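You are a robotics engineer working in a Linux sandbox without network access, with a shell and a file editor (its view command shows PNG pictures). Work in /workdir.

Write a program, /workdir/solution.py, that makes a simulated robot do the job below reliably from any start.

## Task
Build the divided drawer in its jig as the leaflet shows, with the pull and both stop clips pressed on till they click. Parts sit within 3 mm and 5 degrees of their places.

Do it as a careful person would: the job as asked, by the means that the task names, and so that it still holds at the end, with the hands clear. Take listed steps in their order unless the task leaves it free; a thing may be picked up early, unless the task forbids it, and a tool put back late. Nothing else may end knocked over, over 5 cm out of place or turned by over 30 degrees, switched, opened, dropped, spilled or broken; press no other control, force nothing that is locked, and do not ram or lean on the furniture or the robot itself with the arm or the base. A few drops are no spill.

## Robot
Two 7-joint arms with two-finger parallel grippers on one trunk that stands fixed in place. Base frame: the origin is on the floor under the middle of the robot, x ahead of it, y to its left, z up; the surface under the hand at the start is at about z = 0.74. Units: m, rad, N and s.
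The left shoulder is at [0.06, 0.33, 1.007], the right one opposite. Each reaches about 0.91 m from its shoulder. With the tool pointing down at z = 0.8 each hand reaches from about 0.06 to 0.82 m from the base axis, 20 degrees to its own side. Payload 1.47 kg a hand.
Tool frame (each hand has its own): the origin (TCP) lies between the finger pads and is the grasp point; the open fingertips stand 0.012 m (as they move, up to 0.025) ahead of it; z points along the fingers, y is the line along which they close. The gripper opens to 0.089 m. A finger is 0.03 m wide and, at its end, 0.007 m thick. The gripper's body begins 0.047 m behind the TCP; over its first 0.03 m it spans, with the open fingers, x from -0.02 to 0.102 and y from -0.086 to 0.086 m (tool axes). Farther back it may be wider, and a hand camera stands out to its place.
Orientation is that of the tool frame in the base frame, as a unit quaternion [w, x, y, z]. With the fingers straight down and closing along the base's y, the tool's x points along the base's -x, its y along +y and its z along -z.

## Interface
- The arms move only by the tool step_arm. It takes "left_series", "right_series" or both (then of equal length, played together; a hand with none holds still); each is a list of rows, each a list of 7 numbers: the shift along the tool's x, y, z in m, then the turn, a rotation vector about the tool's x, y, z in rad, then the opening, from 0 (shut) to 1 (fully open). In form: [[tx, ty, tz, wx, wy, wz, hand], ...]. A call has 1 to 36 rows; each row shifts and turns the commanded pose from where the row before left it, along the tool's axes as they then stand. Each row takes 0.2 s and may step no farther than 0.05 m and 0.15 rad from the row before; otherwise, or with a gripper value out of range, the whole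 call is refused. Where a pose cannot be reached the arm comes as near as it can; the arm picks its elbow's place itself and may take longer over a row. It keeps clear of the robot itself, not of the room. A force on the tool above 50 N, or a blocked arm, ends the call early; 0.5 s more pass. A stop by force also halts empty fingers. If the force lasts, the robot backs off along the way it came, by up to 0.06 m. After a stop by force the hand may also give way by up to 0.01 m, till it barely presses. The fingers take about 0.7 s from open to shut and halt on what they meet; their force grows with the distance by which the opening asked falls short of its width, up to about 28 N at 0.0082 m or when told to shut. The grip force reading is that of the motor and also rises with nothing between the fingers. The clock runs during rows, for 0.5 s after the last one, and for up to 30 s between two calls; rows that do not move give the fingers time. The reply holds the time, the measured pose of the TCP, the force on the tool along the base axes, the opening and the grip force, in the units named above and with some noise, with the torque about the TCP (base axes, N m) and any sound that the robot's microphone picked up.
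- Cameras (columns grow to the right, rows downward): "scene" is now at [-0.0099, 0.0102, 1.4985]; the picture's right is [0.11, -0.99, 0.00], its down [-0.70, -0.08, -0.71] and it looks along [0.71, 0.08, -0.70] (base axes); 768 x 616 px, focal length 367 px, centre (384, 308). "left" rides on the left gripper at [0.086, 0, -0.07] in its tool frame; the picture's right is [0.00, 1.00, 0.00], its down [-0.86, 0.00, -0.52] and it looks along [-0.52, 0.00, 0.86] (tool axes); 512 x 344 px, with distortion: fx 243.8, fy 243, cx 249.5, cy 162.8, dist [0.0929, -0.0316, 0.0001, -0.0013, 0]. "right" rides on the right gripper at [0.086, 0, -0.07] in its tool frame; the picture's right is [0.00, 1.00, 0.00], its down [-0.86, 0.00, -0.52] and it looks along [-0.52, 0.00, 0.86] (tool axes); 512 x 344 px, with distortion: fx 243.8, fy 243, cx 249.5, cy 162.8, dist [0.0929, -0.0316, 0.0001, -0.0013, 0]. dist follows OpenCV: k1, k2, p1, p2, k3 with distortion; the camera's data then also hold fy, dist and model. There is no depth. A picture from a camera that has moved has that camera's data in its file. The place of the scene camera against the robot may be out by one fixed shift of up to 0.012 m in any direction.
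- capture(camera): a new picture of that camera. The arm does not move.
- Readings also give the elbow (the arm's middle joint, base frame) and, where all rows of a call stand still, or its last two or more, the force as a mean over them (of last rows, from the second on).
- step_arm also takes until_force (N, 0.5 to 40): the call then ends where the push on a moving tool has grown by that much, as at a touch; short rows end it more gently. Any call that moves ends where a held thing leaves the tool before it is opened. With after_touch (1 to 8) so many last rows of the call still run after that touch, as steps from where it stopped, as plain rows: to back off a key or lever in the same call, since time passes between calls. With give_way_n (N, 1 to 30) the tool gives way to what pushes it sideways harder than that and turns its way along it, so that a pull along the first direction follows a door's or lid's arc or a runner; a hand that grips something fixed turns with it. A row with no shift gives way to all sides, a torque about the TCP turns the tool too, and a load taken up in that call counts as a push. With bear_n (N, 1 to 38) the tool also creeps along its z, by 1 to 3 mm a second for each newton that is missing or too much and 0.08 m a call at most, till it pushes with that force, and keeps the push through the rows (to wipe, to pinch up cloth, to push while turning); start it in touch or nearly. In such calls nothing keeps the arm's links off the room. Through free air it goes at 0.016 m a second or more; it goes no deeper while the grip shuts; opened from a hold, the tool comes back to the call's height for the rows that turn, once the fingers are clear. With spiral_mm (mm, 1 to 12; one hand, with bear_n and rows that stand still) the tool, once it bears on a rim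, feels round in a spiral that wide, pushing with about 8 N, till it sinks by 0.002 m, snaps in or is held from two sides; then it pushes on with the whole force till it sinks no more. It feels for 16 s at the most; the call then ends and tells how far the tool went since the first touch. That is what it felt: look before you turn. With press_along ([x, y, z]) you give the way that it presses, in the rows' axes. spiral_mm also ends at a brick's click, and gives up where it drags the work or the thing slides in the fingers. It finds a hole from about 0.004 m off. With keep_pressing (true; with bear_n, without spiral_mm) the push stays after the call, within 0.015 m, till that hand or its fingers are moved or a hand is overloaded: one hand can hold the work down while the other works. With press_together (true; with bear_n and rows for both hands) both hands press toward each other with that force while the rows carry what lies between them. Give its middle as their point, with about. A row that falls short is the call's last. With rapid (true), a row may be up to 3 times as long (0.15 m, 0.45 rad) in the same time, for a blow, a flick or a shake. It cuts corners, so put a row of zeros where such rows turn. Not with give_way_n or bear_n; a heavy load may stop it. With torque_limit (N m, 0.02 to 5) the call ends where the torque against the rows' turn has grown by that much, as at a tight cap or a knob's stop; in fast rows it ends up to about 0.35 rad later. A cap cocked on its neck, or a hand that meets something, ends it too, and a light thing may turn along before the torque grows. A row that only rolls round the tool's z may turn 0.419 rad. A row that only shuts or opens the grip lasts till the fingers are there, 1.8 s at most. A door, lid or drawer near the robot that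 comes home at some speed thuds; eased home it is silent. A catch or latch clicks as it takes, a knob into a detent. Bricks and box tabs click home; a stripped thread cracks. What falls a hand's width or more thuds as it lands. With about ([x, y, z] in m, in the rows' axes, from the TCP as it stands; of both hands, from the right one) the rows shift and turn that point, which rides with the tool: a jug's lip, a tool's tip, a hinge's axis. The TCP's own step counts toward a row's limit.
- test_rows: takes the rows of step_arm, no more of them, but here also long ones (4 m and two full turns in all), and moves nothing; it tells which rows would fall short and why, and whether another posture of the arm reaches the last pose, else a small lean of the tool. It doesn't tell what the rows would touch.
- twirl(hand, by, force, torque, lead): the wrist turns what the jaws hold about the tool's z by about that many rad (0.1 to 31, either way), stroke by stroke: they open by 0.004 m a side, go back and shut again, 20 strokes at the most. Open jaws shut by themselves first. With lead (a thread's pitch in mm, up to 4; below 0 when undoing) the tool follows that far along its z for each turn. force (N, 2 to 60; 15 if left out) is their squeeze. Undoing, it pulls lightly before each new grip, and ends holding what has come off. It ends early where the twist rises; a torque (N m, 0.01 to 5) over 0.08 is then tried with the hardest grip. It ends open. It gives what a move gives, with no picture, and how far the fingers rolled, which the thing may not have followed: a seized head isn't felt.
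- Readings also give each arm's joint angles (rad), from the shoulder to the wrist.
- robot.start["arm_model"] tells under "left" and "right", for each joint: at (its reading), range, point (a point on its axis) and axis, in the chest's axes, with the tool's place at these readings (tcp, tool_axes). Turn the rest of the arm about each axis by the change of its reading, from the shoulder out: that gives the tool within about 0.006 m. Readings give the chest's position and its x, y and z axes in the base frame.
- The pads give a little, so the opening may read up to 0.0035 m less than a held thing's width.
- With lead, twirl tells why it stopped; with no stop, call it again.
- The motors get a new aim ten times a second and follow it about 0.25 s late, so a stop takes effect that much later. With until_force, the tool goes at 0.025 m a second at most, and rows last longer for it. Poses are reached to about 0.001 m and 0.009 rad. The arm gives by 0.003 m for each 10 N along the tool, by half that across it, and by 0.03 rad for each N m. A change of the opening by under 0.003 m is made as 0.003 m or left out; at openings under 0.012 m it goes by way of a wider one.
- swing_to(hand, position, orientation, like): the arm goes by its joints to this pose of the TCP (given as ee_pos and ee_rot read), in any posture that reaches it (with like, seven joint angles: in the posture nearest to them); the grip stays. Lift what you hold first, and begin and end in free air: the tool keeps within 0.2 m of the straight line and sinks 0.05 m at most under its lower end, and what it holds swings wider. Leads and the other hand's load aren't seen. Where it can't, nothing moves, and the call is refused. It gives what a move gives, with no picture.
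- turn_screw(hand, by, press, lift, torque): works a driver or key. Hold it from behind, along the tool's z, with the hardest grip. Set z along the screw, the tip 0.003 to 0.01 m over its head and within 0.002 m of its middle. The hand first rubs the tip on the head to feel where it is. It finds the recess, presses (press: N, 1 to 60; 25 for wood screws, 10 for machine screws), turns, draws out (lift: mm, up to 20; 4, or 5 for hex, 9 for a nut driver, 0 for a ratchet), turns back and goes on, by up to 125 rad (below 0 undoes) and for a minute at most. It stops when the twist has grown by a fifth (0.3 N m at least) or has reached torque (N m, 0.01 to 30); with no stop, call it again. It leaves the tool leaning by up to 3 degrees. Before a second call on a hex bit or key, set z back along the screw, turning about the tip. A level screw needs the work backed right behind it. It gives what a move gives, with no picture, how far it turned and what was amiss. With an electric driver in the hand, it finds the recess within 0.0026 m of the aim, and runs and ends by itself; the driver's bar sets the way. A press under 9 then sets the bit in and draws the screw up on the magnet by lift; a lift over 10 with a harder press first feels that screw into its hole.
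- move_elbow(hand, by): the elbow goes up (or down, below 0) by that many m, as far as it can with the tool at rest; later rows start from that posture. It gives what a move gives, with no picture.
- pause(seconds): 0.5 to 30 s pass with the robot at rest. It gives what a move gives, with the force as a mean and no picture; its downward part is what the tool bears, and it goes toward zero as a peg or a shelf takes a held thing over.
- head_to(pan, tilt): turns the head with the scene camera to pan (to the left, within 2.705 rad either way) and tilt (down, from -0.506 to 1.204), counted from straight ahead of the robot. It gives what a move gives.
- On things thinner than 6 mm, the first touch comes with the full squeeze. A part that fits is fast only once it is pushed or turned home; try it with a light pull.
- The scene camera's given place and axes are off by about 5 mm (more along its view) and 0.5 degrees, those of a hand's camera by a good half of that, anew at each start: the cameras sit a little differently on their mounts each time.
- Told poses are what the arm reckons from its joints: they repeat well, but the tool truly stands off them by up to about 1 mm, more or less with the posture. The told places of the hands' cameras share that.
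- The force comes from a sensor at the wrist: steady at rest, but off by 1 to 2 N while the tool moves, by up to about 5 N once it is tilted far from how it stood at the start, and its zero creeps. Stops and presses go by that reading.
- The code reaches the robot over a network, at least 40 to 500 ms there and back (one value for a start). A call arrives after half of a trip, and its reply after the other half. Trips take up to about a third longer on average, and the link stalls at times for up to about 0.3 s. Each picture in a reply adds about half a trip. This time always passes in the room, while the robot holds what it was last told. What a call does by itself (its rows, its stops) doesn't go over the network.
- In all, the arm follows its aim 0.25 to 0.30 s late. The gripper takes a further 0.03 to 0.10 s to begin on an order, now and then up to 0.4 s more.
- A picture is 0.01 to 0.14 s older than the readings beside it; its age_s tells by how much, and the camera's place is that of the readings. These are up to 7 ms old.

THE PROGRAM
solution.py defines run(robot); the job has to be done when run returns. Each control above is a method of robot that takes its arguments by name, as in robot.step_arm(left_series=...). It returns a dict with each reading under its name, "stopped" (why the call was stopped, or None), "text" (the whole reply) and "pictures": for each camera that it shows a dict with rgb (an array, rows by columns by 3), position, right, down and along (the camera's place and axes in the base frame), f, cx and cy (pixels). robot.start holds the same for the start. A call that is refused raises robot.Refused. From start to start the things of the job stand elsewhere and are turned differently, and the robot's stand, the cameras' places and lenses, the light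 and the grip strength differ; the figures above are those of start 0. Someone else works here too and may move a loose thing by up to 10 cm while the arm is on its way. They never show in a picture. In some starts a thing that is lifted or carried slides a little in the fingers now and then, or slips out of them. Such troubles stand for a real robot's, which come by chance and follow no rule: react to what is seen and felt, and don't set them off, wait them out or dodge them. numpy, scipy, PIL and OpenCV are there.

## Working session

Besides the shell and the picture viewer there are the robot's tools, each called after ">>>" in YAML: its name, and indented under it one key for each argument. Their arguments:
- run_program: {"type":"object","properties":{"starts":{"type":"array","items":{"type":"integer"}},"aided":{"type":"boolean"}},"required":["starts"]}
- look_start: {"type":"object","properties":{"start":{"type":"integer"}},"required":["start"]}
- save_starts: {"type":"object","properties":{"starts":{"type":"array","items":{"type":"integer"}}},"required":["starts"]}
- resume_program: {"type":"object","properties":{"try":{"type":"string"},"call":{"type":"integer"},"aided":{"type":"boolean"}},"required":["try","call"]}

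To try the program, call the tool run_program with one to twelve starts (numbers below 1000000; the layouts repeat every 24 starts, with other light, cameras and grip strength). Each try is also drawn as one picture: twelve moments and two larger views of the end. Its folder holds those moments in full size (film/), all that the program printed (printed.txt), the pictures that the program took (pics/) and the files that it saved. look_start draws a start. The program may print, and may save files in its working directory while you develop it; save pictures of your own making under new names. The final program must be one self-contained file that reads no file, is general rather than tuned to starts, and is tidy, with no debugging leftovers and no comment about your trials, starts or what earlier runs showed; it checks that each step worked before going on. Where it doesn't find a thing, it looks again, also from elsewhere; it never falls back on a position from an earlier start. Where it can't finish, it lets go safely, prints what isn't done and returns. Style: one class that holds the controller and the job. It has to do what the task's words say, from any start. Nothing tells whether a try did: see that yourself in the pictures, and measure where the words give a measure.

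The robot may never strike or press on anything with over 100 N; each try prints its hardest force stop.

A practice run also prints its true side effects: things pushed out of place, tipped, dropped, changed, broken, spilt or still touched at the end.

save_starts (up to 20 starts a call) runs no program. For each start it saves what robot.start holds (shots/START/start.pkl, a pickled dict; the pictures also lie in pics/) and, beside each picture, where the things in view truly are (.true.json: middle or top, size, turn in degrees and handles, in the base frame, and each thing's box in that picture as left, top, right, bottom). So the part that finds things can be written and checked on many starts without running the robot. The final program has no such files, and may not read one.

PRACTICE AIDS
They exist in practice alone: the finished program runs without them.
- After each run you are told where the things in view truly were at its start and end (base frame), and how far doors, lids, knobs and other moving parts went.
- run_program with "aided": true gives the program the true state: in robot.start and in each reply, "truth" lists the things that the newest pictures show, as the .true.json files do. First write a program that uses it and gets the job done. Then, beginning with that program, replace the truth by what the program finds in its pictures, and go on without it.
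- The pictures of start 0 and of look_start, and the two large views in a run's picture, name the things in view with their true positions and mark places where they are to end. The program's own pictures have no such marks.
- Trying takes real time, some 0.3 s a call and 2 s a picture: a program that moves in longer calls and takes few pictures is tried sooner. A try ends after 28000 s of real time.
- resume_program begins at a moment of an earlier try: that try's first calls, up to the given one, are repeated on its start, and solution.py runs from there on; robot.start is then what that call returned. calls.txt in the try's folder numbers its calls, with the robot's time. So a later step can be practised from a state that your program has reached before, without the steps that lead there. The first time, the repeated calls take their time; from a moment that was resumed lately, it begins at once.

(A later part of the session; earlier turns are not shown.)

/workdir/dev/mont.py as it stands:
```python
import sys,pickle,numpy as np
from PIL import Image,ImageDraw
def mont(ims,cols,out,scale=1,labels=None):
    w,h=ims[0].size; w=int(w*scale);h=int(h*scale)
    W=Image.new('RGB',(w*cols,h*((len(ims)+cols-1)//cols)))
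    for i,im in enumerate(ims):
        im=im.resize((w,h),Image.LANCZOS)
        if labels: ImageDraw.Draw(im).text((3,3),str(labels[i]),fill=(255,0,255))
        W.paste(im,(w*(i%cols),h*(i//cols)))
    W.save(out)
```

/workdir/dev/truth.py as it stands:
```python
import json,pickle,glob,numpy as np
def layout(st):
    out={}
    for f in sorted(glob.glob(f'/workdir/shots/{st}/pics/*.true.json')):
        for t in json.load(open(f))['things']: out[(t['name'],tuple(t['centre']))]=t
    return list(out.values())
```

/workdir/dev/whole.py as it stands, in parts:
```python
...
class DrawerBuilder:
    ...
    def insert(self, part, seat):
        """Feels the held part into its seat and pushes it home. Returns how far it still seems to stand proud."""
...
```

View /workdir/runs/022_start204/film.png

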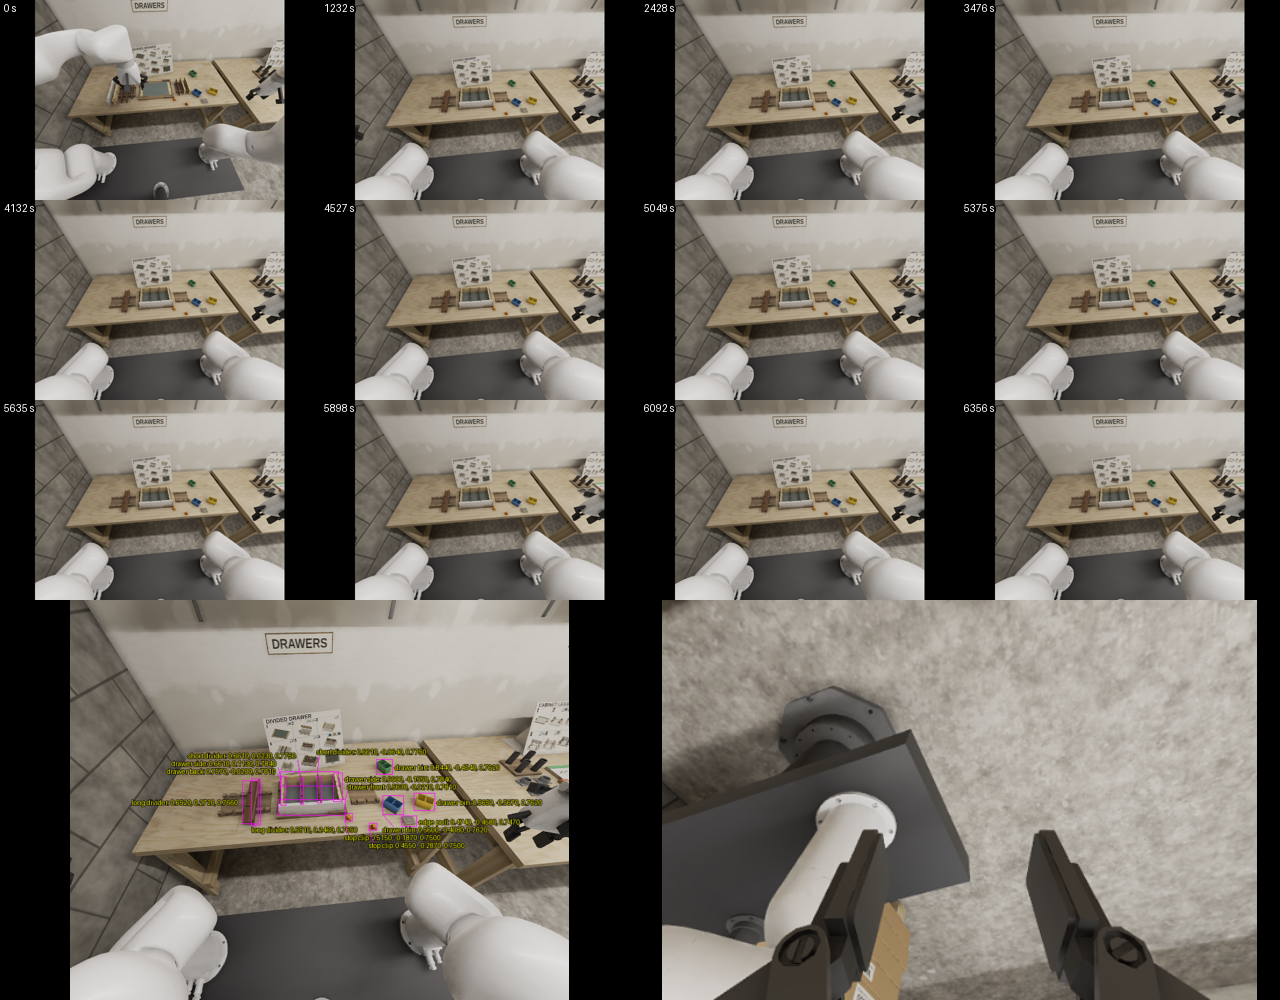

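View /workdir/runs/022_start201/film.png

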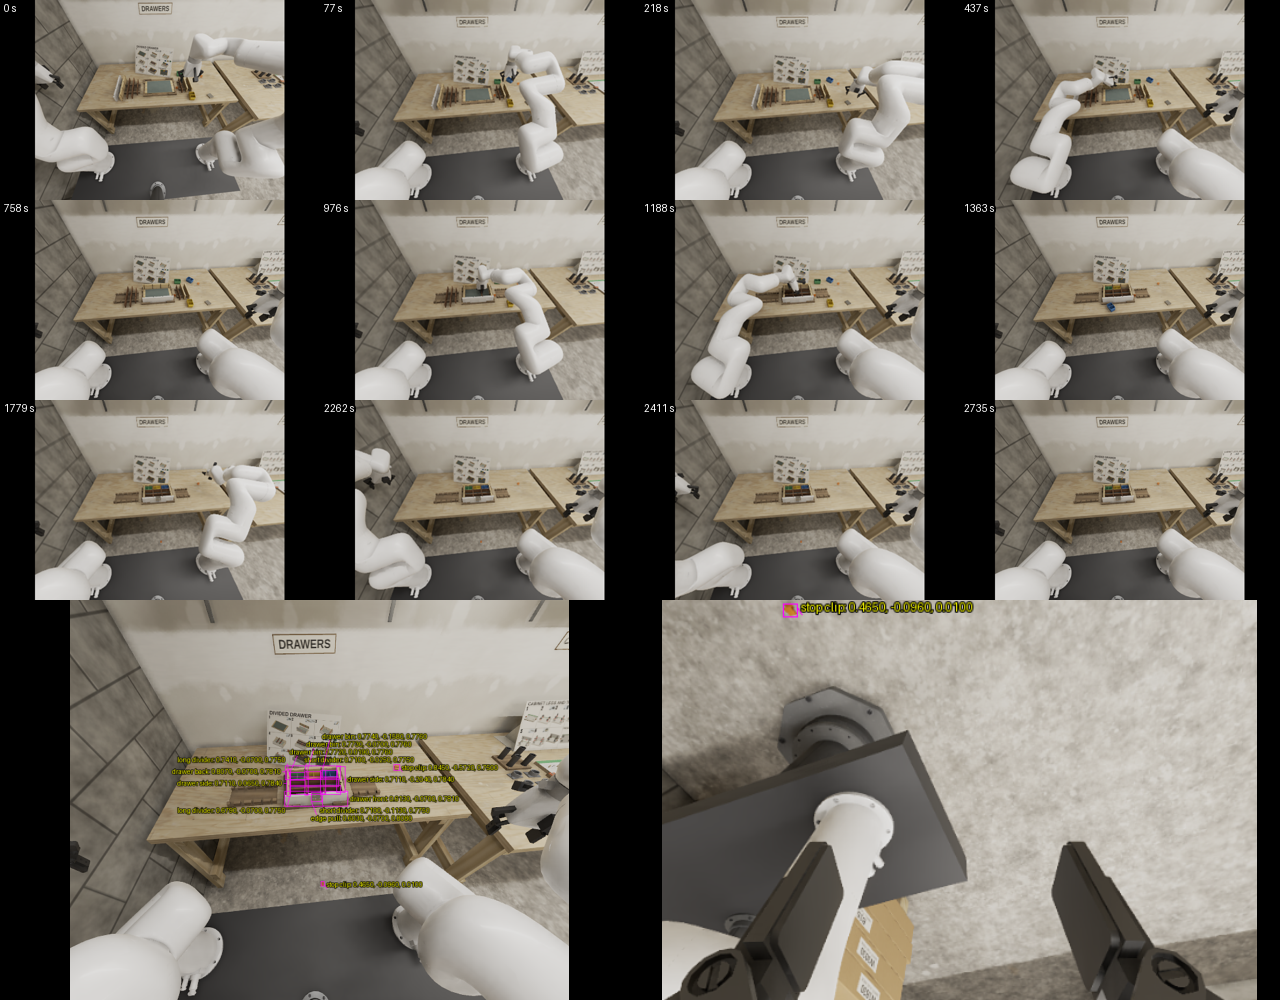

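```bash
cd /workdir && cat runs/022_start201/pics/010_*.json | head -40 | tr -d '\n '; echo; cat dev/m.py; cat dev/pl.py; ls runs/022_start201/pics | grep png | tr '\n' ' ' | sed 's/.png//g; s/_scene/S/g; s/_left/l/g; s/_right/r/g'
```

```text
import sys,glob; sys.path.insert(0,'/workdir/dev')
from mont import *
r=sys.argv[1].split(':')
d=sorted(glob.glob('/workdir/runs/%03d_%s'%(int(r[0]),'start'+r[1] if len(r)>1 else '*')))[0]
import pl; p=pl.pics(d)
if isinstance(p,dict): p=p['pics']
def parse(s):
    o=[]
    for a in s.split(','):
        if '-' in a[1:]: x,y=a.split('-'); o+=range(int(x),min(int(y)+1,len(p)))
        else: o.append(int(a))
    return o
idx=parse(sys.argv[2]) if len(sys.argv)>2 and sys.argv[2]!='all' else range(len(p))
cols=int(sys.argv[3]) if len(sys.argv)>3 else 3
sc=float(sys.argv[4]) if len(sys.argv)>4 else 1
mont([Image.fromarray(p[i]['rgb']).resize((512,344)) if p[i]['cam']=='scene' else Image.fromarray(p[i]['rgb']) for i in idx],cols,'/workdir/dev/a.png',sc,[f'{i} '+p[i]['tag'] for i in idx])
print(len(p))
import pickle,glob,numpy as np
from PIL import Image
class Pic(dict):
    def __missing__(s,k):
        if k!='rgb': raise KeyError(k)
        return np.array(Image.open(s['file']).convert('RGB'))
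def pics(d):
    D=pickle.load(open(d+'/pics.pkl','rb')); F=sorted((f for f in glob.glob(d+'/pics/*.png') if '/000_' not in f),key=lambda f:int(f.split('/')[-1].split('_')[0]))
    D['pics']=[Pic({k:v for k,v in p.items() if k!='rgb'},file=f) for p,f in zip(D['pics'],F)]
    return D
000l 000r 000S 005S 011l 015l 017l 019l 023l 027l 030l 040r 044r 046r 048r 053r 056r 060r 064r 067r 072r 077r 081r 084r 088r 092r 097r 1003l 1006l 1012r 1015r 1018r 1022r 1026S 102r 1031l 1034l 1037l 1041l 1044l 1047l 1055r 1058r 1066l 1069l 1074r 1077r 107r 1081l 1084l 1090r 1093r 1098l 1101l 1107r 1110r 1113r 1116r 111r 1120l 1123l 1126l 1130l 1134r 1137r 1143l 1146l 1152r 1155r 1158r 1161r 1165S 116r 1170l 1174l 1177l 1180l 1183l 1186l 1194r 1197r 1205l 1208l 120r 1212r 1215r 1220l 1223l 1229r 1232r 1237l 123r 1240l 1246r 1249r 1252r 1255r 1259l 1262l 1265l 1268l 1272r 1275r 1281l 1284l 128r 1291r 1294r 1297r 1300r 1304S 1309l 1312l 1315l 1323r 1326r 1334l 1337l 133r 1341r 1344r 1348l 1351l 1357r 1360r 1365l 1368l 136r 1375r 1378r 1381r 1384r 1388l 1391l 1394l 1397l 1401r 1404r 1410l 1413l 1419r 1422r 1425r 1428r 142S 1432S 1437l 1440l 1443l 1451r 1454r 1462l 1465l 1469r 146l 1472r 1476l 1479l 1485r 1488r 1493l 1496l 149l 1502r 1506r 1509r 1512r 1516l 1519l 1522l 1525l 1529r 1532r 1538l 1541l 1547r 154l 1550r 1553r 1556r 162l 187l 212l 236l 263l 286l 309l 331S 336l 339l 342l 351r 354r 361r 368r 379r 382S 385l 388l 391l 394l 397l 402l 409l 429l 434S 439r 442r 445r 448r 451r 455r 458r 461r 466r 472r 483r 486S 489r 492r 495r 498r 501r 506r 514r 522r 526S 529r 532r 535r 538r 541r 546r 552r 561r 565S 570l 573l 576l 579l 582l 587l 593l 604l 607S 610l 613l 616l 619l 622l 628l 637l 648l 652S 657l 660l 663l 666l 669l 674l 682l 691l 694S 699r 702r 707r 715r 723r 726S 729r 732r 738r 744r 753r 757S 762r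 765r 786S 791r 794r 800r 806r 815r 819S 822r 825r 833r 839r 858r 862S 865r 868r 879S 884r 888r 892r 901l 904l 907l 915r 918r 927l 930l 934r 937r 941l 944l 950r 953r 958l 961l 968r 971r 974r 977r 981l 984l 987l 990l 994r 997r cat: 'runs/022_start201/pics/010_*.json': No such file or directory
```

```bash
cd /workdir && cat > dev/r.py <<'E'
"""python3 dev/r.py 22:201 from to cols scale [cams] -> dev/a.png (by call number)"""
import sys,glob; sys.path.insert(0,'/workdir/dev')
from mont import *
r=sys.argv[1].split(':'); d=sorted(glob.glob('/workdir/runs/%03d_start%s'%(int(r[0]),r[1])))[0]
F=sorted(glob.glob(d+'/pics/*.png'),key=lambda f:int(f.split('/')[-1].split('_')[0]))
n=lambda f:int(f.split('/')[-1].split('_')[0])
if ',' in sys.argv[2]: F=[f for f in F if str(n(f)) in sys.argv[2].split(',')]
else: F=[f for f in F if int(sys.argv[2])<=n(f)<=int(sys.argv[3])]
def im(f):
    i=Image.open(f).convert('RGB')
    return i.crop((130,130,642,474)) if 'scene' in f else i
mont([im(f) for f in F],int(sys.argv[4]),'/workdir/dev/a.png',float(sys.argv[5]),[f.split('/')[-1][:-4] for f in F])
E
python3 dev/r.py 22:201 860 892 3 0.8; cat runs/022_start201/pics/888_right.json | tr -d '\n ' | cut -c1-600
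```

```text
{"position":[0.73,-0.1681,0.9643],"right":[-0.8665,-0.4992,0.0006],"down":[-0.4982,0.8646,-0.0663],"along":[0.0325,-0.0578,-0.9978],"f":243.8,"cx":249.5,"cy":162.8,"fy":243.0,"dist":[0.0929,-0.0316,0.0001,-0.0013,0],"model":"radial","age_s":0.027}
```

View /workdir/dev/a.png

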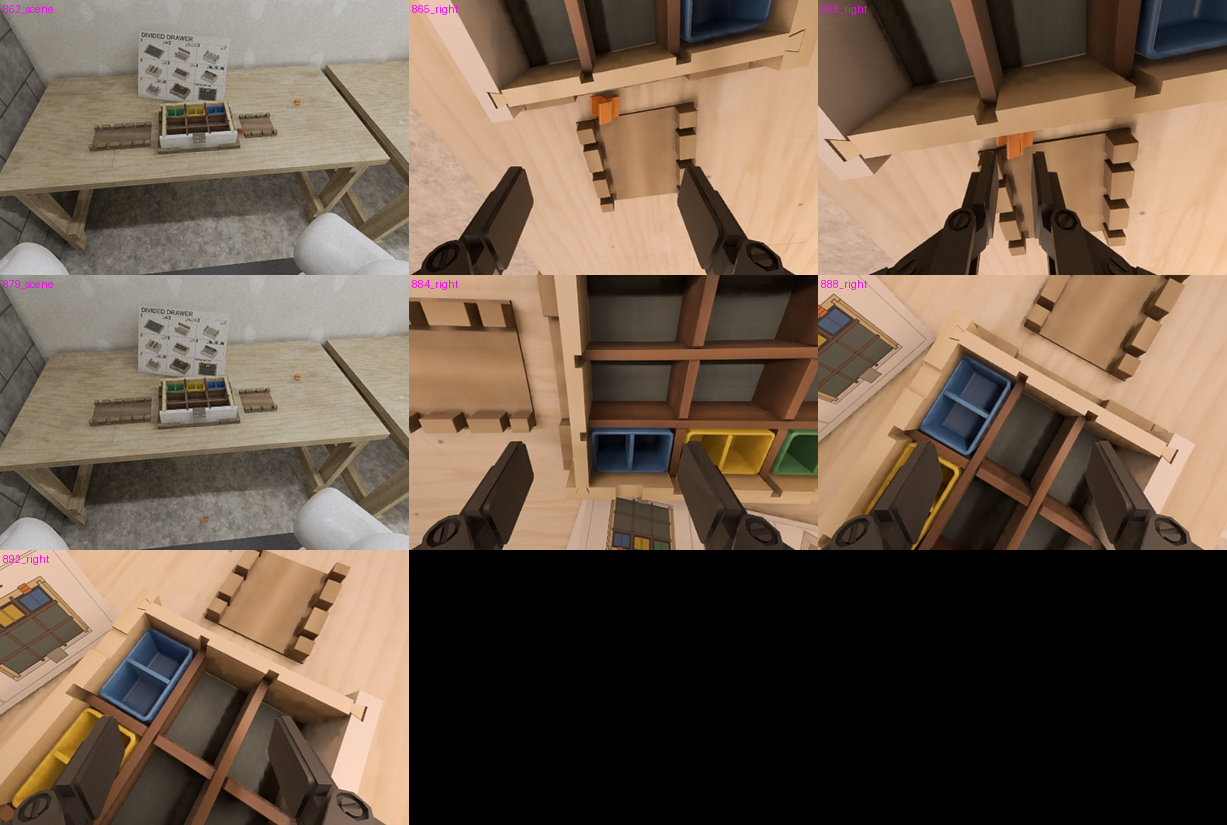

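```bash
cd /workdir && sed -n 860,882p runs/022_start201/calls.txt | tr '\n' ';'; echo; ls runs/022_start201/film; cat runs/022_start201/printed.txt; ls runs/022_start204/pics | grep png | sort -n | tr '\n' ' ' | sed 's/.png//g; s/_scene/S/g; s/_left/l/g; s/_right/r/g' | cut -c1-1500
```

```text
860 1575.8 s step_arm;861 1576.0 s capture;862 1586.9 s swing_to;863 1589.0 s swing_to;864 1590.8 s swing_to;865 1592.2 s swing_to;866 1593.6 s swing_to;867 1595.0 s swing_to;868 1596.0 s step_arm;869 1596.2 s capture;870 1599.5 s swing_to;871 1600.6 s step_arm;872 1600.7 s capture;873 1603.4 s swing_to;874 1605.2 s swing_to;875 1607.2 s swing_to;876 1609.3 s swing_to;877 1610.6 s swing_to;878 1612.1 s swing_to;879 1613.9 s step_arm;880 1614.0 s capture;881 1617.4 s swing_to;882 1618.5 s step_arm;
00_0s.png
01_77s.png
02_218s.png
03_437s.png
04_758s.png
05_976s.png
06_1188s.png
07_1363s.png
08_1779s.png
09_2262s.png
10_2411s.png
11_2735s.png
Not finished, because the left clip is nowhere to be seen. Not fitted: left clip, right clip.
000l 000r 000S 005S 011l 016l 018l 020l 026l 030l 034l 042r 045r 048r 050r 054r 058r 061r 065r 069r 073r 078r 082r 085r 089r 092r 096r 100r 104r 109r 114r 117r 121r 125r 128r 131r 134S 138l 141l 147l 157l 169l 173S 176l 179l 184l 190S 193l 196l 199l 203l 206l 209l 213l 216l 219l 223l 226l 229l 233l 236l 244r 247r 254l 257l 273l 274r 293S 296l 299l 304l 310l 319l 323S 326r 329r 332r 335r 338r 343r 350r 367r 370S 373r 376r 379r 382r 385r 390r 398r 406r 410S 413r 416r 419r 422r 425r 430r 436r 448r 452S 455l 458l 461l 464l 467l 484S 487l 490l 496l 502l 511l 515S 518l 521l 524l 526S 529l 532l 535l 538l 548S 551l 554l 557l 561l 564l 574S 577l 580l 583l 587l 590l 602S 605l 608l 611l 614l 623S 626l 629l 632l 635l 643S 646l 649l 652l 655l 663S 666l 669l 672l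 675l 683S 686l 689l 692l 695l 703S 706l 709l 712l 715l 723S 726l 729l 732l 735l 743S 746l 749l 752l 755l 763S 766l 769l 772l 775l 783S 786l 789l 792l 795l 803S 806l 809l 812l 815l 823S 826l 829l 832l 835l 843S 846l 849l 852l 855l 863S 866l 869l 872l 875l 883S 886l 889l 892l 895l 903S 906l 909l 912l 915l 923S 926l 929l 932l 935l 943S 946l 949l 952l 955l 963S 966l 969l 972l 975l 983S 986l 989l 992l 995l 1003S 1006l 1009l 1012l 1015l 1023S 1026l 1029l 1032l 1035l 1043S 1046l 1049l 1052l 1055l 1063S 1066l 1069l 1072l 1075l 1083S 1086l 1089l 1092l 1095l 1103S 1106l 1109l 1112l 1115l 1123S 1126l 1129l 1132l 1135l 1143S 1146l 1149l 1152l 1155l 1163S 1166l 1169l 1172l 1175l 1183S 1186l 1189l 1192l 1195l 1203S 1206l 1209l 1212l 1215l 1223S
```

```bash
cd /workdir && python3 dev/r.py 22:204 515 640 6 0.5
```

```text
(no output)
```

View /workdir/dev/a.png

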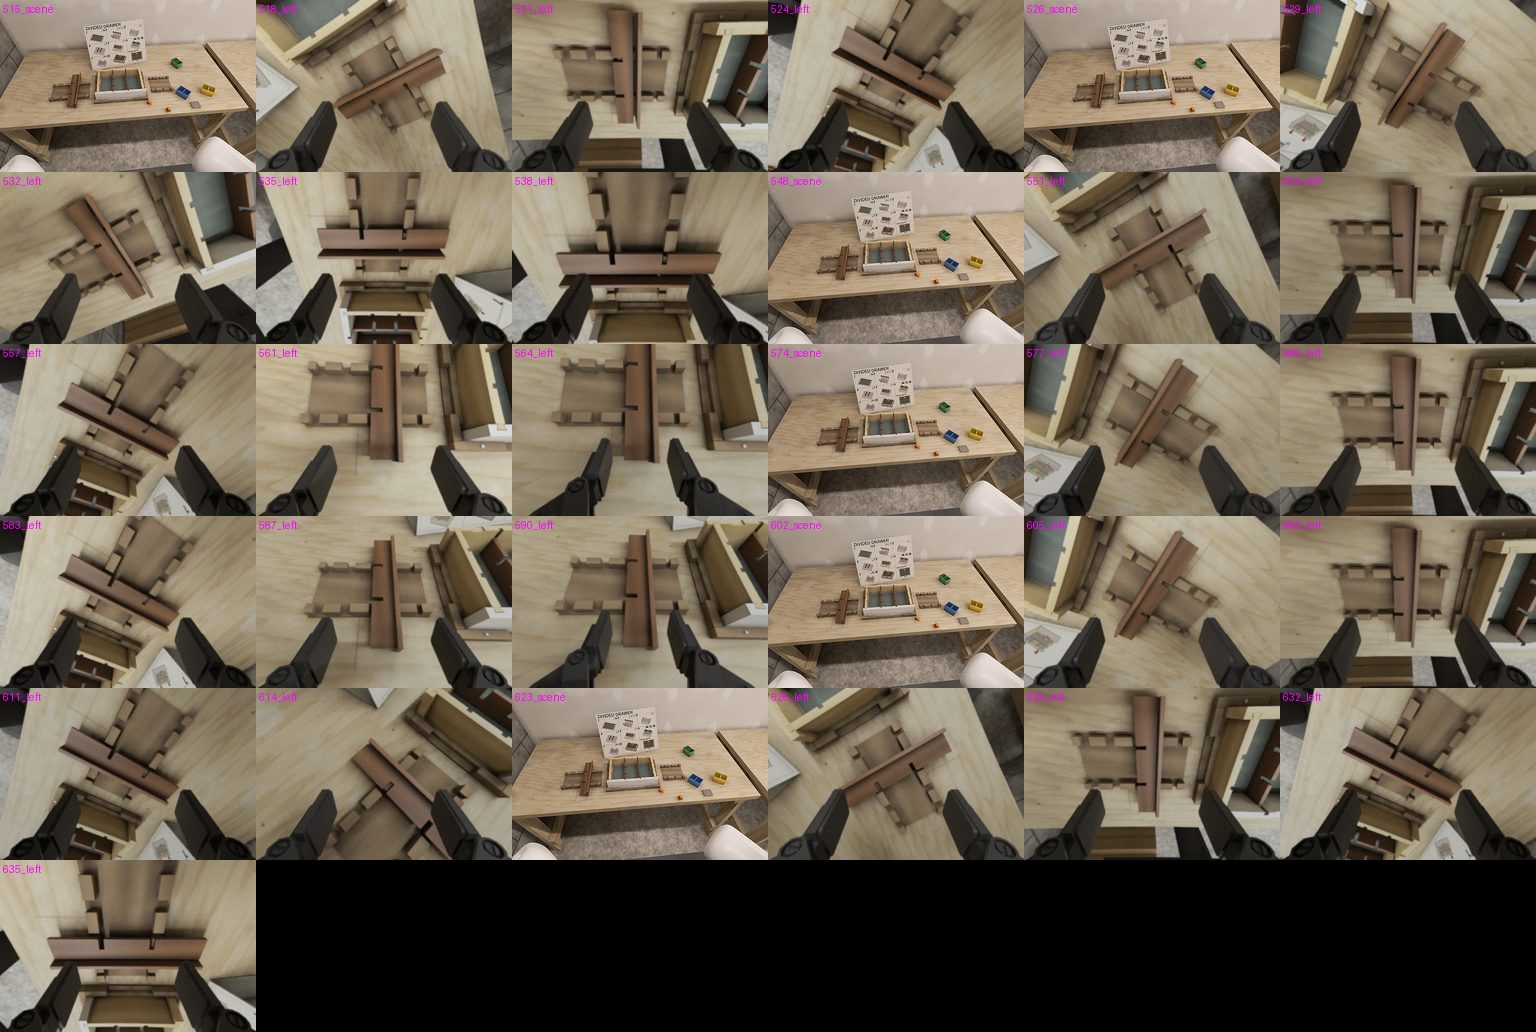

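```bash
cd /workdir && python3 dev/r.py 22:204 452 515 4 0.65; sed -n 440,500p runs/022_start204/calls.txt | tr '\n' ';' | sed 's/step_arm/st/g; s/swing_to/sw/g'
```

```text
440 991.8 s st;441 993.6 s st;442 994.8 s st;443 996.9 s sw;444 997.0 s capture;445 1001.0 s sw;446 1002.6 s st;447 1002.7 s capture;448 1004.5 s st;449 1006.2 s st;450 1006.4 s capture;451 1007.8 s st;452 1009.0 s st;453 1011.5 s st;454 1012.5 s st;455 1014.2 s st;456 1014.3 s capture;457 1016.6 s st;458 1018.2 s st;459 1022.5 s st;460 1023.6 s st;461 1024.6 s st;462 1024.8 s capture;463 1026.7 s st;464 1028.0 s st;465 1031.2 s st;466 1036.1 s st;467 1037.5 s st;468 1039.2 s st;469 1040.5 s st;470 1042.1 s st;471 1042.2 s capture;472 1045.0 s sw;473 1047.3 s sw;474 1048.9 s sw;475 1049.0 s capture;476 1053.3 s sw;477 1055.5 s st;478 1055.7 s capture;479 1059.1 s sw;480 1060.1 s st;481 1060.2 s capture;482 1063.6 s sw;483 1064.6 s st;484 1064.7 s capture;485 1098.8 s sw;486 1098.9 s capture;487 1102.8 s sw;488 1103.8 s st;489 1104.0 s capture;490 1107.3 s sw;491 1108.4 s st;492 1108.5 s capture;493 1111.9 s sw;494 1112.9 s st;495 1113.0 s capture;496 1144.2 s sw;497 1145.2 s st;498 1145.3 s capture;499 1147.2 s st;500 1148.8 s st;
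```

View /workdir/dev/a.png

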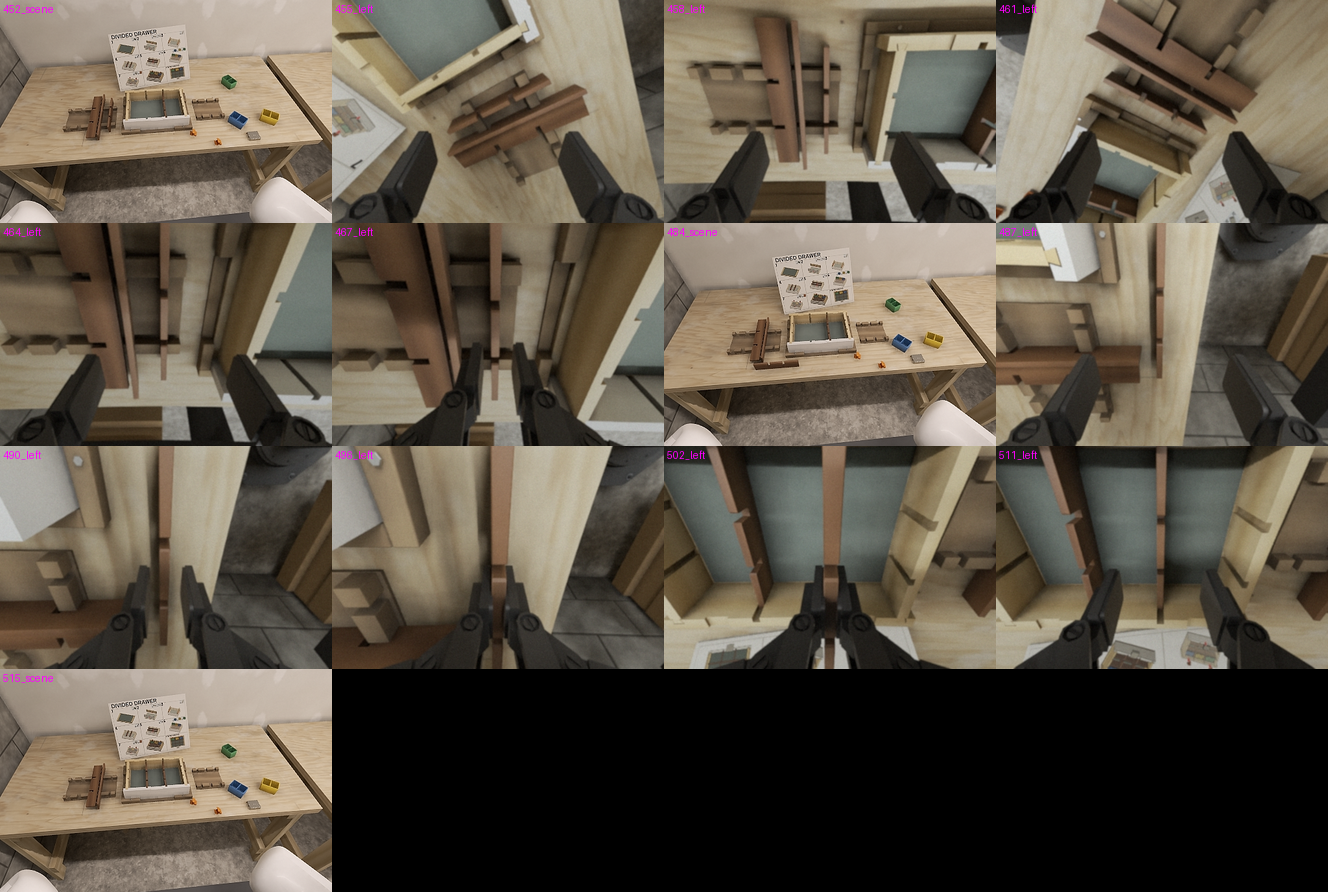

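```bash
cd /workdir && python3 dev/r.py 22:204 134 296 6 0.5
```

```text
(no output)
```

View /workdir/dev/a.png

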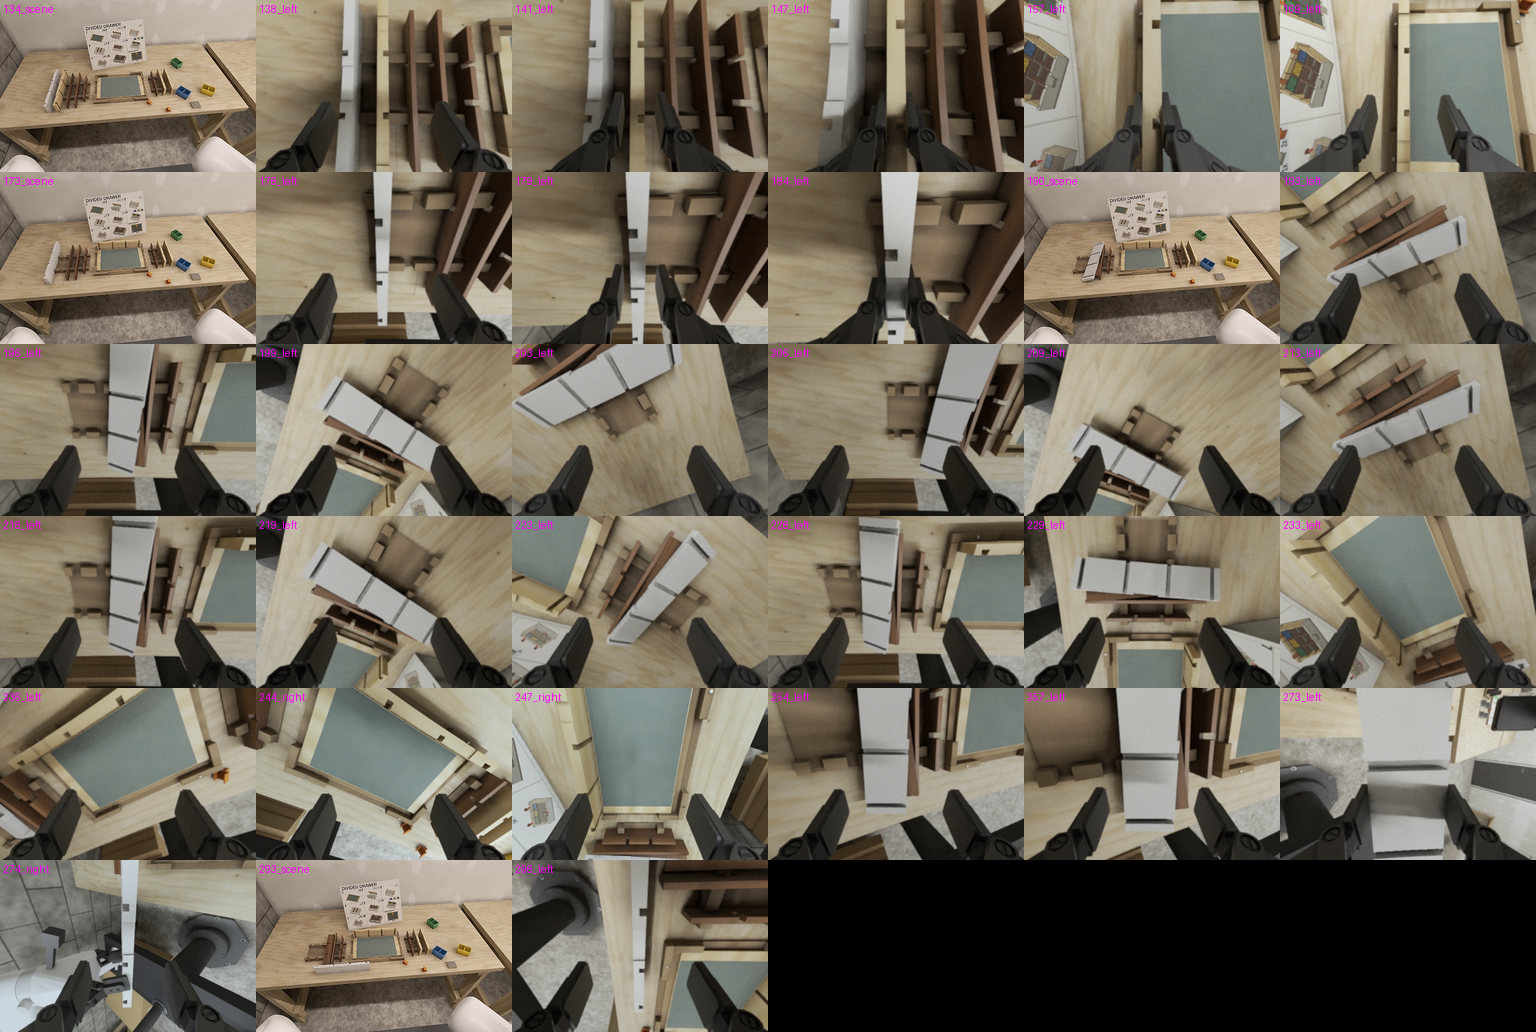

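```bash
cd /workdir && cat > dev/calls.py <<'E'
"""python3 dev/calls.py 22:201 fromfile tofile : calls between two picture files"""
import sys,glob
r=sys.argv[1].split(':'); d=glob.glob('/workdir/runs/%03d_start%s'%(int(r[0]),r[1]))[0]
n=lambda f:int(f.split('/')[-1].split('_')[0])
F=[f for f in sorted(glob.glob(d+'/pics/*.png'),key=n) if n(f)]; k=0; cur=0; last=0
for l in open(d+'/calls.txt'):
    a=l.split(); t=float(a[1]); tag=''
    if a[3]=='capture': cur=n(F[k]); tag=F[k].split('/')[-1]; k+=1
    if int(sys.argv[2])<=cur<=int(sys.argv[3]): print(a[0],a[3][:4],'+%.1f'%(t-last),tag,end='; ')
    last=t
E
python3 dev/calls.py 22:201 862 879; echo; python3 dev/calls.py 22:204 176 190; echo; python3 dev/calls.py 22:204 535 623; cat dev/plan_test.py; cat dev/data.py
```

```text
816 capt +0.1 862_scene.png; 817 swin +6.9 ; 818 step +2.2 ; 819 capt +0.1 865_right.png; 820 step +1.9 ; 821 step +1.7 ; 822 capt +0.1 868_right.png; 823 step +1.5 ; 824 step +2.5 ; 825 step +1.0 ; 826 step +1.5 ; 827 step +2.0 ; 828 step +1.7 ; 829 step +4.7 ; 830 swin +1.5 ; 831 swin +1.5 ; 832 swin +1.6 ; 833 capt +0.2 879_scene.png; 834 swin +3.8 ; 835 swin +1.7 ; 836 swin +1.8 ; 837 step +1.9 ; 
149 capt +0.1 176_left.png; 150 step +1.7 ; 151 step +1.2 ; 152 capt +0.1 179_left.png; 153 step +1.6 ; 154 step +2.5 ; 155 step +1.1 ; 156 step +1.4 ; 157 capt +0.2 184_left.png; 158 step +2.3 ; 159 step +1.7 ; 160 step +1.8 ; 161 swin +2.3 ; 162 capt +0.1 190_scene.png; 163 swin +4.2 ; 164 step +2.5 ; 
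495 capt +0.1 535_left.png; 496 swin +31.2 ; 497 step +1.0 ; 498 capt +0.1 538_left.png; 499 step +1.9 ; 500 step +1.6 ; 501 step +2.5 ; 502 step +1.8 ; 503 step +0.9 ; 504 step +1.6 ; 505 step +1.5 ; 506 swin +3.3 ; 507 capt +0.1 548_scene.png; 508 swin +3.5 ; 509 step +1.7 ; 510 capt +0.1 551_left.png; 511 swin +3.6 ; 512 step +1.1 ; 513 capt +0.1 554_left.png; 514 swin +3.3 ; 515 step +1.1 ; 516 capt +0.1 557_left.png; 517 swin +29.8 ; 518 swin +2.3 ; 519 step +1.0 ; 520 capt +0.1 561_left.png; 521 step +1.7 ; 522 step +1.0 ; 523 capt +0.1 564_left.png; 524 step +1.5 ; 525 step +5.3 ; 526 step +1.0 ; 527 step +6.1 ; 528 step +1.2 ; 529 step +1.8 ; 530 step +0.9 ; 531 swin +3.1 ; 532 capt +0.2 574_scene.png; 533 swin +4.0 ; 534 step +1.5 ; 535 capt +0.1 577_left.png; 536 swin +4.0 ; 537 step +1.1 ; 538 capt +0.1 580_left.png; 539 swin +3.4 ; 540 step +1.0 ; 541 capt +0.1 583_left.png; 542 swin +32.1 ; 543 swin +2.5 ; 544 step +1.0 ; 545 capt +0.1 587_left.png; 546 step +1.7 ; 547 step +1.1 ; 548 capt +0.1 590_left.png; 549 step +1.5 ; 550 step +5.3 ; 551 step +1.1 ; 552 step +6.0 ; 553 step +1.3 ; 554 step +1.8 ; 555 step +0.9 ; 556 swin +1.8 ; 557 swin +1.9 ; 558 swin +1.9 ; 559 capt +0.1 602_scene.png; 560 swin +4.7 ; 561 step +2.0 ; 562 capt +0.1 605_left.png; 563 swin +4.0 ; 564 step +1.1 ; 565 capt +0.1 608_left.png; 566 swin +3.3 ; 567 step +1.1 ; 568 capt +0.1 611_left.png; 569 swin +35.4 ; 570 step +1.1 ; 571 capt +0.1 614_left.png; 572 step +1.9 ; 573 step +1.1 ; 574 step +5.2 ; 575 step +1.7 ; 576 step +0.8 ; 577 step +3.1 ; 578 swin +2.3 ; 579 capt +0.1 623_scene.png; 580 swin +3.5 ; 581 step +1.7 ; import sys,time; sys.path.insert(0,'/workdir/dev')
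from truth import *; import build
globals().update(build.load())
def from_truth(b,t):
    kind=t['name'].replace('drawer ','').replace('stop ','').replace('edge ','')
    c=np.array(t['centre']); yaw=t['yaw']
    if kind=='clip': return kind,shift(*c)@turn('z',yaw)@turn('x',t['tilt'])@shift(z=-0.014)
    if kind in('back','side'): yaw+=180
    return kind,shift(c[0],c[1],t['foot_top_z'][0])@turn('z',yaw)
def setup(b,L):
    J=np.array([t for t in L if t['name']=='drawer front'][0]['centre'])+[.01,-.415,0]; J[2]=.74
    b.jig=b.add_fixture('jig',shift(*J)); b.add_fixture('bottom',shift(*J)); b.add_fixture('felt',shift(*J))
    lf=[t for t in L if t['name']=='drawer leaflet']
    known=json.load(open('/workdir/dev/leaf.json')).get('%.2f %.2f %.3f'%(J[0],J[1],[t for t in L if t['name']=='edge pull'][0]['centre'][0]))
    c,yaw=known or ((lf[0]['centre'],lf[0]['yaw']) if lf else (J+[.28,0.05,0],-90))
    b.add_fixture('leaflet',shift(c[0],c[1],.74)@turn('z',yaw)@shift(y=-.0965)@turn('x',-29))
    pool=[from_truth(b,t) for t in L if t['name'] not in('drawer leaflet','drawer bottom')]
    for p in b.parts:
        c=[i for i,(k,T) in enumerate(pool) if k==p.kind]
        key={'left side':lambda T:-T[1,3],'right short divider':lambda T:T[1,3],'far long divider':lambda T:T[1,3],'left clip':lambda T:-T[1,3]}.get(p.name,lambda T:0)
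        i=min(c,key=lambda i:key(pool[i][1])); p.pose=pool.pop(i)[1]
        if p.kind in PANELS: b.add_fixture('rack',shift(x=J[0]-p.pose[0,3]-(.01 if p.pose[1,3]>J[1] else 0))@p.pose)
    g=np.array([(x,y) for x in np.arange(-.24,.38,.01) for y in np.arange(-.68,.7,.01)])
    b.bare=np.c_[g+J[:2],np.minimum(np.minimum(g[:,0]+.24,.38-g[:,0]),np.minimum(g[:,1]+.68,.7-g[:,1]))]
def describe(b,p,m):
    m.final=m.act==b.seat
    if m.act==b.pass_over: return 'PASS %s lean%d w%d off%d>%d'%(m.hand,tilt(p.pose@m.grasp.pose@turn('x',180)),m.grasp.width*1e3,m.grasp.pose[0,3]*1e3,m.second.pose[0,3]*1e3)
    if not m.act: return 'SHOVE %s lean%d by %s'%(m.hand,tilt(p.pose@m.grasp.pose@turn('x',180)),np.round(m.way[:2]*1e3))
    T=p.pose@m.grasp.approach; G=m.goal.pose@m.grasp.pose
    ln=lambda T:int(round(np.degrees(np.arccos(min(1,-T[2,2])))*np.sign(T[2,0]+1e-9)))
    s=f"{m.hand[0].upper()}{ln(T)}"
    if p.kind in PANELS:
        o=(m.grasp.pose[:3,3]+0.015*m.grasp.pose[:3,2])[0]
        if abs(o)>.012:s+=f"o{o*1e3:.0f}"
    if not np.allclose(m.grasp.approach,m.grasp.pose): s+='skew'
    if m.goal.slant: s+=f"s{m.goal.slant}"
    if not m.final: s+=f">{ln(G)}w{m.grasp.width*1e3:.0f}@{(G-b.jig.pose)[0,3]*1e3:.0f},{(G-b.jig.pose)[1,3]*1e3:.0f}"+(f" tilt{tilt(p.pose):.0f}>{tilt(m.goal.pose):.0f}>{tilt(m.goal.rest):.0f}" if tilt(p.pose)>3 else '')
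    return s
def simulate(b):
    out=[]
    for k in range(40):
        p=next((p for p in b.parts if not p.done),None)
        if p is None: break
        q,m=p.kind in PANELS and b.move_ahead() or (p,b.next_move(p,b.things()))
        if not m: out.append('NONE:'+q.name); q.done=True; q.pose=b.jig.pose@q.place; continue
        out.append(('EARLY:'+q.name+':' if q is not p else '')+describe(b,q,m)); q.pose=m.goal.pose if m.goal.rest is None else m.goal.rest; q.done=m.final
    return out
if len(sys.argv)>1 and sys.argv[0].endswith('plan_test.py'):
    for st in map(int,sys.argv[1:]):
        b=DrawerBuilder(Record(start=pickle.load(open(f'/workdir/shots/{st}/start.pkl','rb')))); setup(b,layout(st)); t0=time.time()
        o=simulate(b); print(st,b.jig.pose[:2,3].round(2),'%.0fs'%(time.time()-t0),len(o),' '.join(x for x in o if 'NONE' in x or 'EARLY' in x or 'SHOVE' in x),flush=True)
import sys; sys.path.insert(0,'/workdir/dev')
from harness import *
import plan_test as PT, pl
from PIL import Image
np.set_printoptions(precision=2,suppress=True,linewidth=200)
class FR: Refused=KeyError
S0=pickle.load(open('/workdir/shots/0/start.pkl','rb')); r0=FR(); r0.start=S0; N0=shift(.0862,0,-.0695); N0[:3,:3]=Rotation.from_matrix(np.transpose([[0,1,0],[-.8561,0,-.5168],[-.5168,0,.8561]])).as_matrix(); NOM=dict(left=N0,right=N0)
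def load(run):
    """run: '16:2' -> builder, pictures"""
    a,st=run.split(':'); d=pl.pics(f'/workdir/runs/{int(a):03d}_start{st}')
    r=FR(); r.start=dict(d['start']); P=d['pics']
    r.start['pictures']=S0['pictures']
    b=DrawerBuilder(r)
    b.cameras=NOM
    for p in P:
        if p['cam'] in HANDS:
            T=b.camera_pose(p)@inv(N0); x,y,z,w=Rotation.from_matrix(T[:3,:3]).as_quat(); p['now']={**p['now'],p['cam']+'_ee_pos':T[:3,3],p['cam']+'_ee_rot':[w,x,y,z]}
    if os.path.exists('/workdir/dev/mounts.pkl'):
        M=pickle.load(open('/workdir/dev/mounts.pkl','rb'))
        for h in HANDS+('scene',): b.mounts[h]=M.get((run,h),np.eye(4))
    return b,P
def world(b,p):
    """puts the builder into the state it had at a picture"""
    b.now=p['now']; b.fixtures=[]
    for n,k,T,h,g in p['world']:
        q=next((q for q in b.parts if q.name==n),None)
        if q: q.pose,q.hand,q.grip=T,h,g; q.seen,q.stood,q.done=p.get('extra',{}).get(n,(None,None,False))
        else:
            f=b.add_fixture(k,T)
            if k=='jig': b.jig=f
            if k=='bench': b.bench=f
    g=np.array([(x,y) for x in np.arange(-.22,.3,.01) for y in np.arange(-.6,.6,.01)]); b.bare=np.c_[g+b.jig.pose[:2,3],np.full(len(g),.1)]
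def save(ims,cols,f='/workdir/dev/a.png'):
    h=max(i.shape[0] for i in ims); w=max(i.shape[1] for i in ims); rows=-(-len(ims)//cols)
    o=np.zeros((rows*h,cols*w,3),np.uint8)
    for k,i in enumerate(ims):
        i=np.clip(i,0,255).astype(np.uint8); i=i if i.ndim==3 else np.dstack([i]*3)
        o[k//cols*h:k//cols*h+i.shape[0],k%cols*w:k%cols*w+i.shape[1]]=i
    Image.fromarray(o).save(f)
R16=['16:%d'%k for k in (2,4,8,11,13,19,20,21)]; R15=['15:9','15:18','15:3']
def view(b,p):
    b.now=p['now']; return b.make_view(p['cam'],p)
def draw(b,v,outs,sc=2,box=None,cols=((255,0,0),(0,255,255),(255,0,255),(0,0,255))):
    im=cv2.resize(v.image,None,fx=sc,fy=sc,interpolation=cv2.INTER_CUBIC).clip(0,255).astype(np.uint8)
    for k,P in enumerate(outs):
        for u in b.project(v,P)[0]:
            if abs(u).max()<2000: cv2.circle(im,tuple(np.round(((u+.5)*sc-.5)*16).astype(int).tolist()),12,cols[k%4],-1,cv2.LINE_AA,4)
    return im if box is None else im[max(0,int(box[1]*sc)):int(box[3]*sc),max(0,int(box[0]*sc)):int(box[2]*sc)]
```

```bash
cd /workdir && ls runs | tr '\n' ' '; echo; for d in runs/01[789]_* runs/020_*; do echo "== $d $(grep -c 'NOTE dropped' $d/log.txt) drops; $(grep -c 'SETBACK.*slipped' $d/log.txt) slips; $(grep -c '^MOVE' $d/log.txt) moves: $(grep -E '^FAIL (SKIP|gave)|^BUILT' $d/log.txt | cut -c1-70 | tr '\n' ';')"; done; nproc; free -m
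```

```text
002_start1 004_start1 005_start1 006_start1 007_start13 008_start13 009_start1 010_start1 011_start10 011_start20 011_start3 011_start6 012_start1 012_start9 013_start10 014_start10 015_start13 015_start18 015_start3 015_start9 016_start11 016_start13 016_start19 016_start2 016_start20 016_start21 016_start4 016_start8 017_start13 017_start20 017_start9 018_start13 018_start20 018_start9 019_start0 019_start1 019_start10 019_start11 019_start12 019_start20 019_start5 019_start7 020_start38 020_start39 020_start40 020_start41 020_start46 020_start47 022_start200 022_start201 022_start202 022_start203 022_start204 022_start205 
== runs/017_start13 0 drops; 0 slips; 0 moves: 
== runs/017_start20 0 drops; 0 slips; 0 moves: 
== runs/017_start9 0 drops; 0 slips; 0 moves: 
== runs/018_start13 0 drops; 1 slips; 7 moves: FAIL gave up no hand gets at the right short divider;
== runs/018_start20 0 drops; 0 slips; 31 moves: BUILT t2433;
== runs/018_start9 0 drops; 0 slips; 0 moves: FAIL gave up the right clip is nowhere to be seen;
== runs/019_start0 3 drops; 4 slips; 29 moves: FAIL SKIP right clip;BUILT t2687;
== runs/019_start1 2 drops; 4 slips; 89 moves: FAIL SKIP back;FAIL gave up it took too many moves;
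== runs/019_start10 7 drops; 7 slips; 29 moves: FAIL gave up it took too many moves;
== runs/019_start11 0 drops; 0 slips; 0 moves: 
== runs/019_start12 0 drops; 0 slips; 0 moves: 
== runs/019_start20 6 drops; 6 slips; 47 moves: FAIL SKIP pull;FAIL SKIP left clip;FAIL SKIP right clip;BUILT t6192;
== runs/019_start5 0 drops; 0 slips; 0 moves: 
== runs/019_start7 6 drops; 6 slips; 26 moves: FAIL SKIP near long divider;FAIL SKIP left side;FAIL gave up the left short divider did not go in;
== runs/020_start38 0 drops; 3 slips; 24 moves: BUILT t2018;
== runs/020_start39 0 drops; 1 slips; 21 moves: BUILT t2096;
== runs/020_start40 0 drops; 0 slips; 17 moves: BUILT t1475;
== runs/020_start41 0 drops; 2 slips; 21 moves: BUILT t2148;
== runs/020_start46 0 drops; 5 slips; 21 moves: BUILT t1817;
== runs/020_start47 0 drops; 0 slips; 5 moves: FAIL gave up the left side is nowhere to be seen;
2
               total        used        free      shared  buff/cache   available
Mem:            3984         369        3638          13         200        3614
Swap:              0           0           0
```

```bash
cd /workdir && grep -h '^MOVE' runs/020_start39/log.txt | cut -c6-70 | tr '\n' ';'; echo; echo; grep -h '^MOVE' runs/020_start46/log.txt | cut -c6-70 | tr '\n' ';'; echo; echo;  grep -h '^MOVE' runs/020_start38/log.txt | cut -c6-70 | tr '\n' ';'; cat dev/truth.py
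```

```text
back L30s10;front L0;left side L45;right side R10;right side PASS right lean0 w61 off74>-1;right side R10;right short divider R20;left short divider L0;far long divider L20;near long divider L0;green bin R0>0w50@-160,-290;green bin L10;yellow bin R20>20w50@-161,-292;yellow bin L20;blue bin R20;pull R30>30w42@-170,-295;pull R0;left clip R-34>65w24@-221,-92 tilt119>20>0;left clip L20;right clip L-34>65w24@-224,-80 tilt119>20>0;right clip L40;

back L0;front L0;left side R0;right side R0;right short divider L0;left short divider L0;far long divider L0;far long divider L0;near long divider L0;green bin R0;green bin R0;green bin R0;yellow bin R0;yellow bin R0;blue bin R0;pull R0;left clip L-34>65w24@200,-246 tilt119>20>0;left clip R0;left clip R0;right clip R-34>65w24@200,-294 tilt119>20>0;right clip R0;

back L0;front L0;left side R0;right side R0;right short divider L0;left short divider L0;far long divider L0;near long divider L0;green bin R0;green bin R0;yellow bin R0;yellow bin R0;yellow bin R0;blue bin R0;pull R5skew>10w50@200,-265 tilt5>0>0;pull R-6>-10w50@204,-280 tilt5>0>0;pull R0;left clip R0>0w24@200,-282 tilt119>119>119;left clip R0>0w24@201,-281 tilt119>119>119;left clip R59>-40w24@211,-300 tilt119>20>0;left clip R0;right clip R0>0w24@201,-279 tilt119>119>119;right clip R59>-40w24@211,-300 tilt119>20>0;right clip R0;import json,pickle,glob,numpy as np
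def layout(st):
    out={}
    for f in sorted(glob.glob(f'/workdir/shots/{st}/pics/*.true.json')):
        for t in json.load(open(f))['things']: out[(t['name'],tuple(t['centre']))]=t
    return list(out.values())
```

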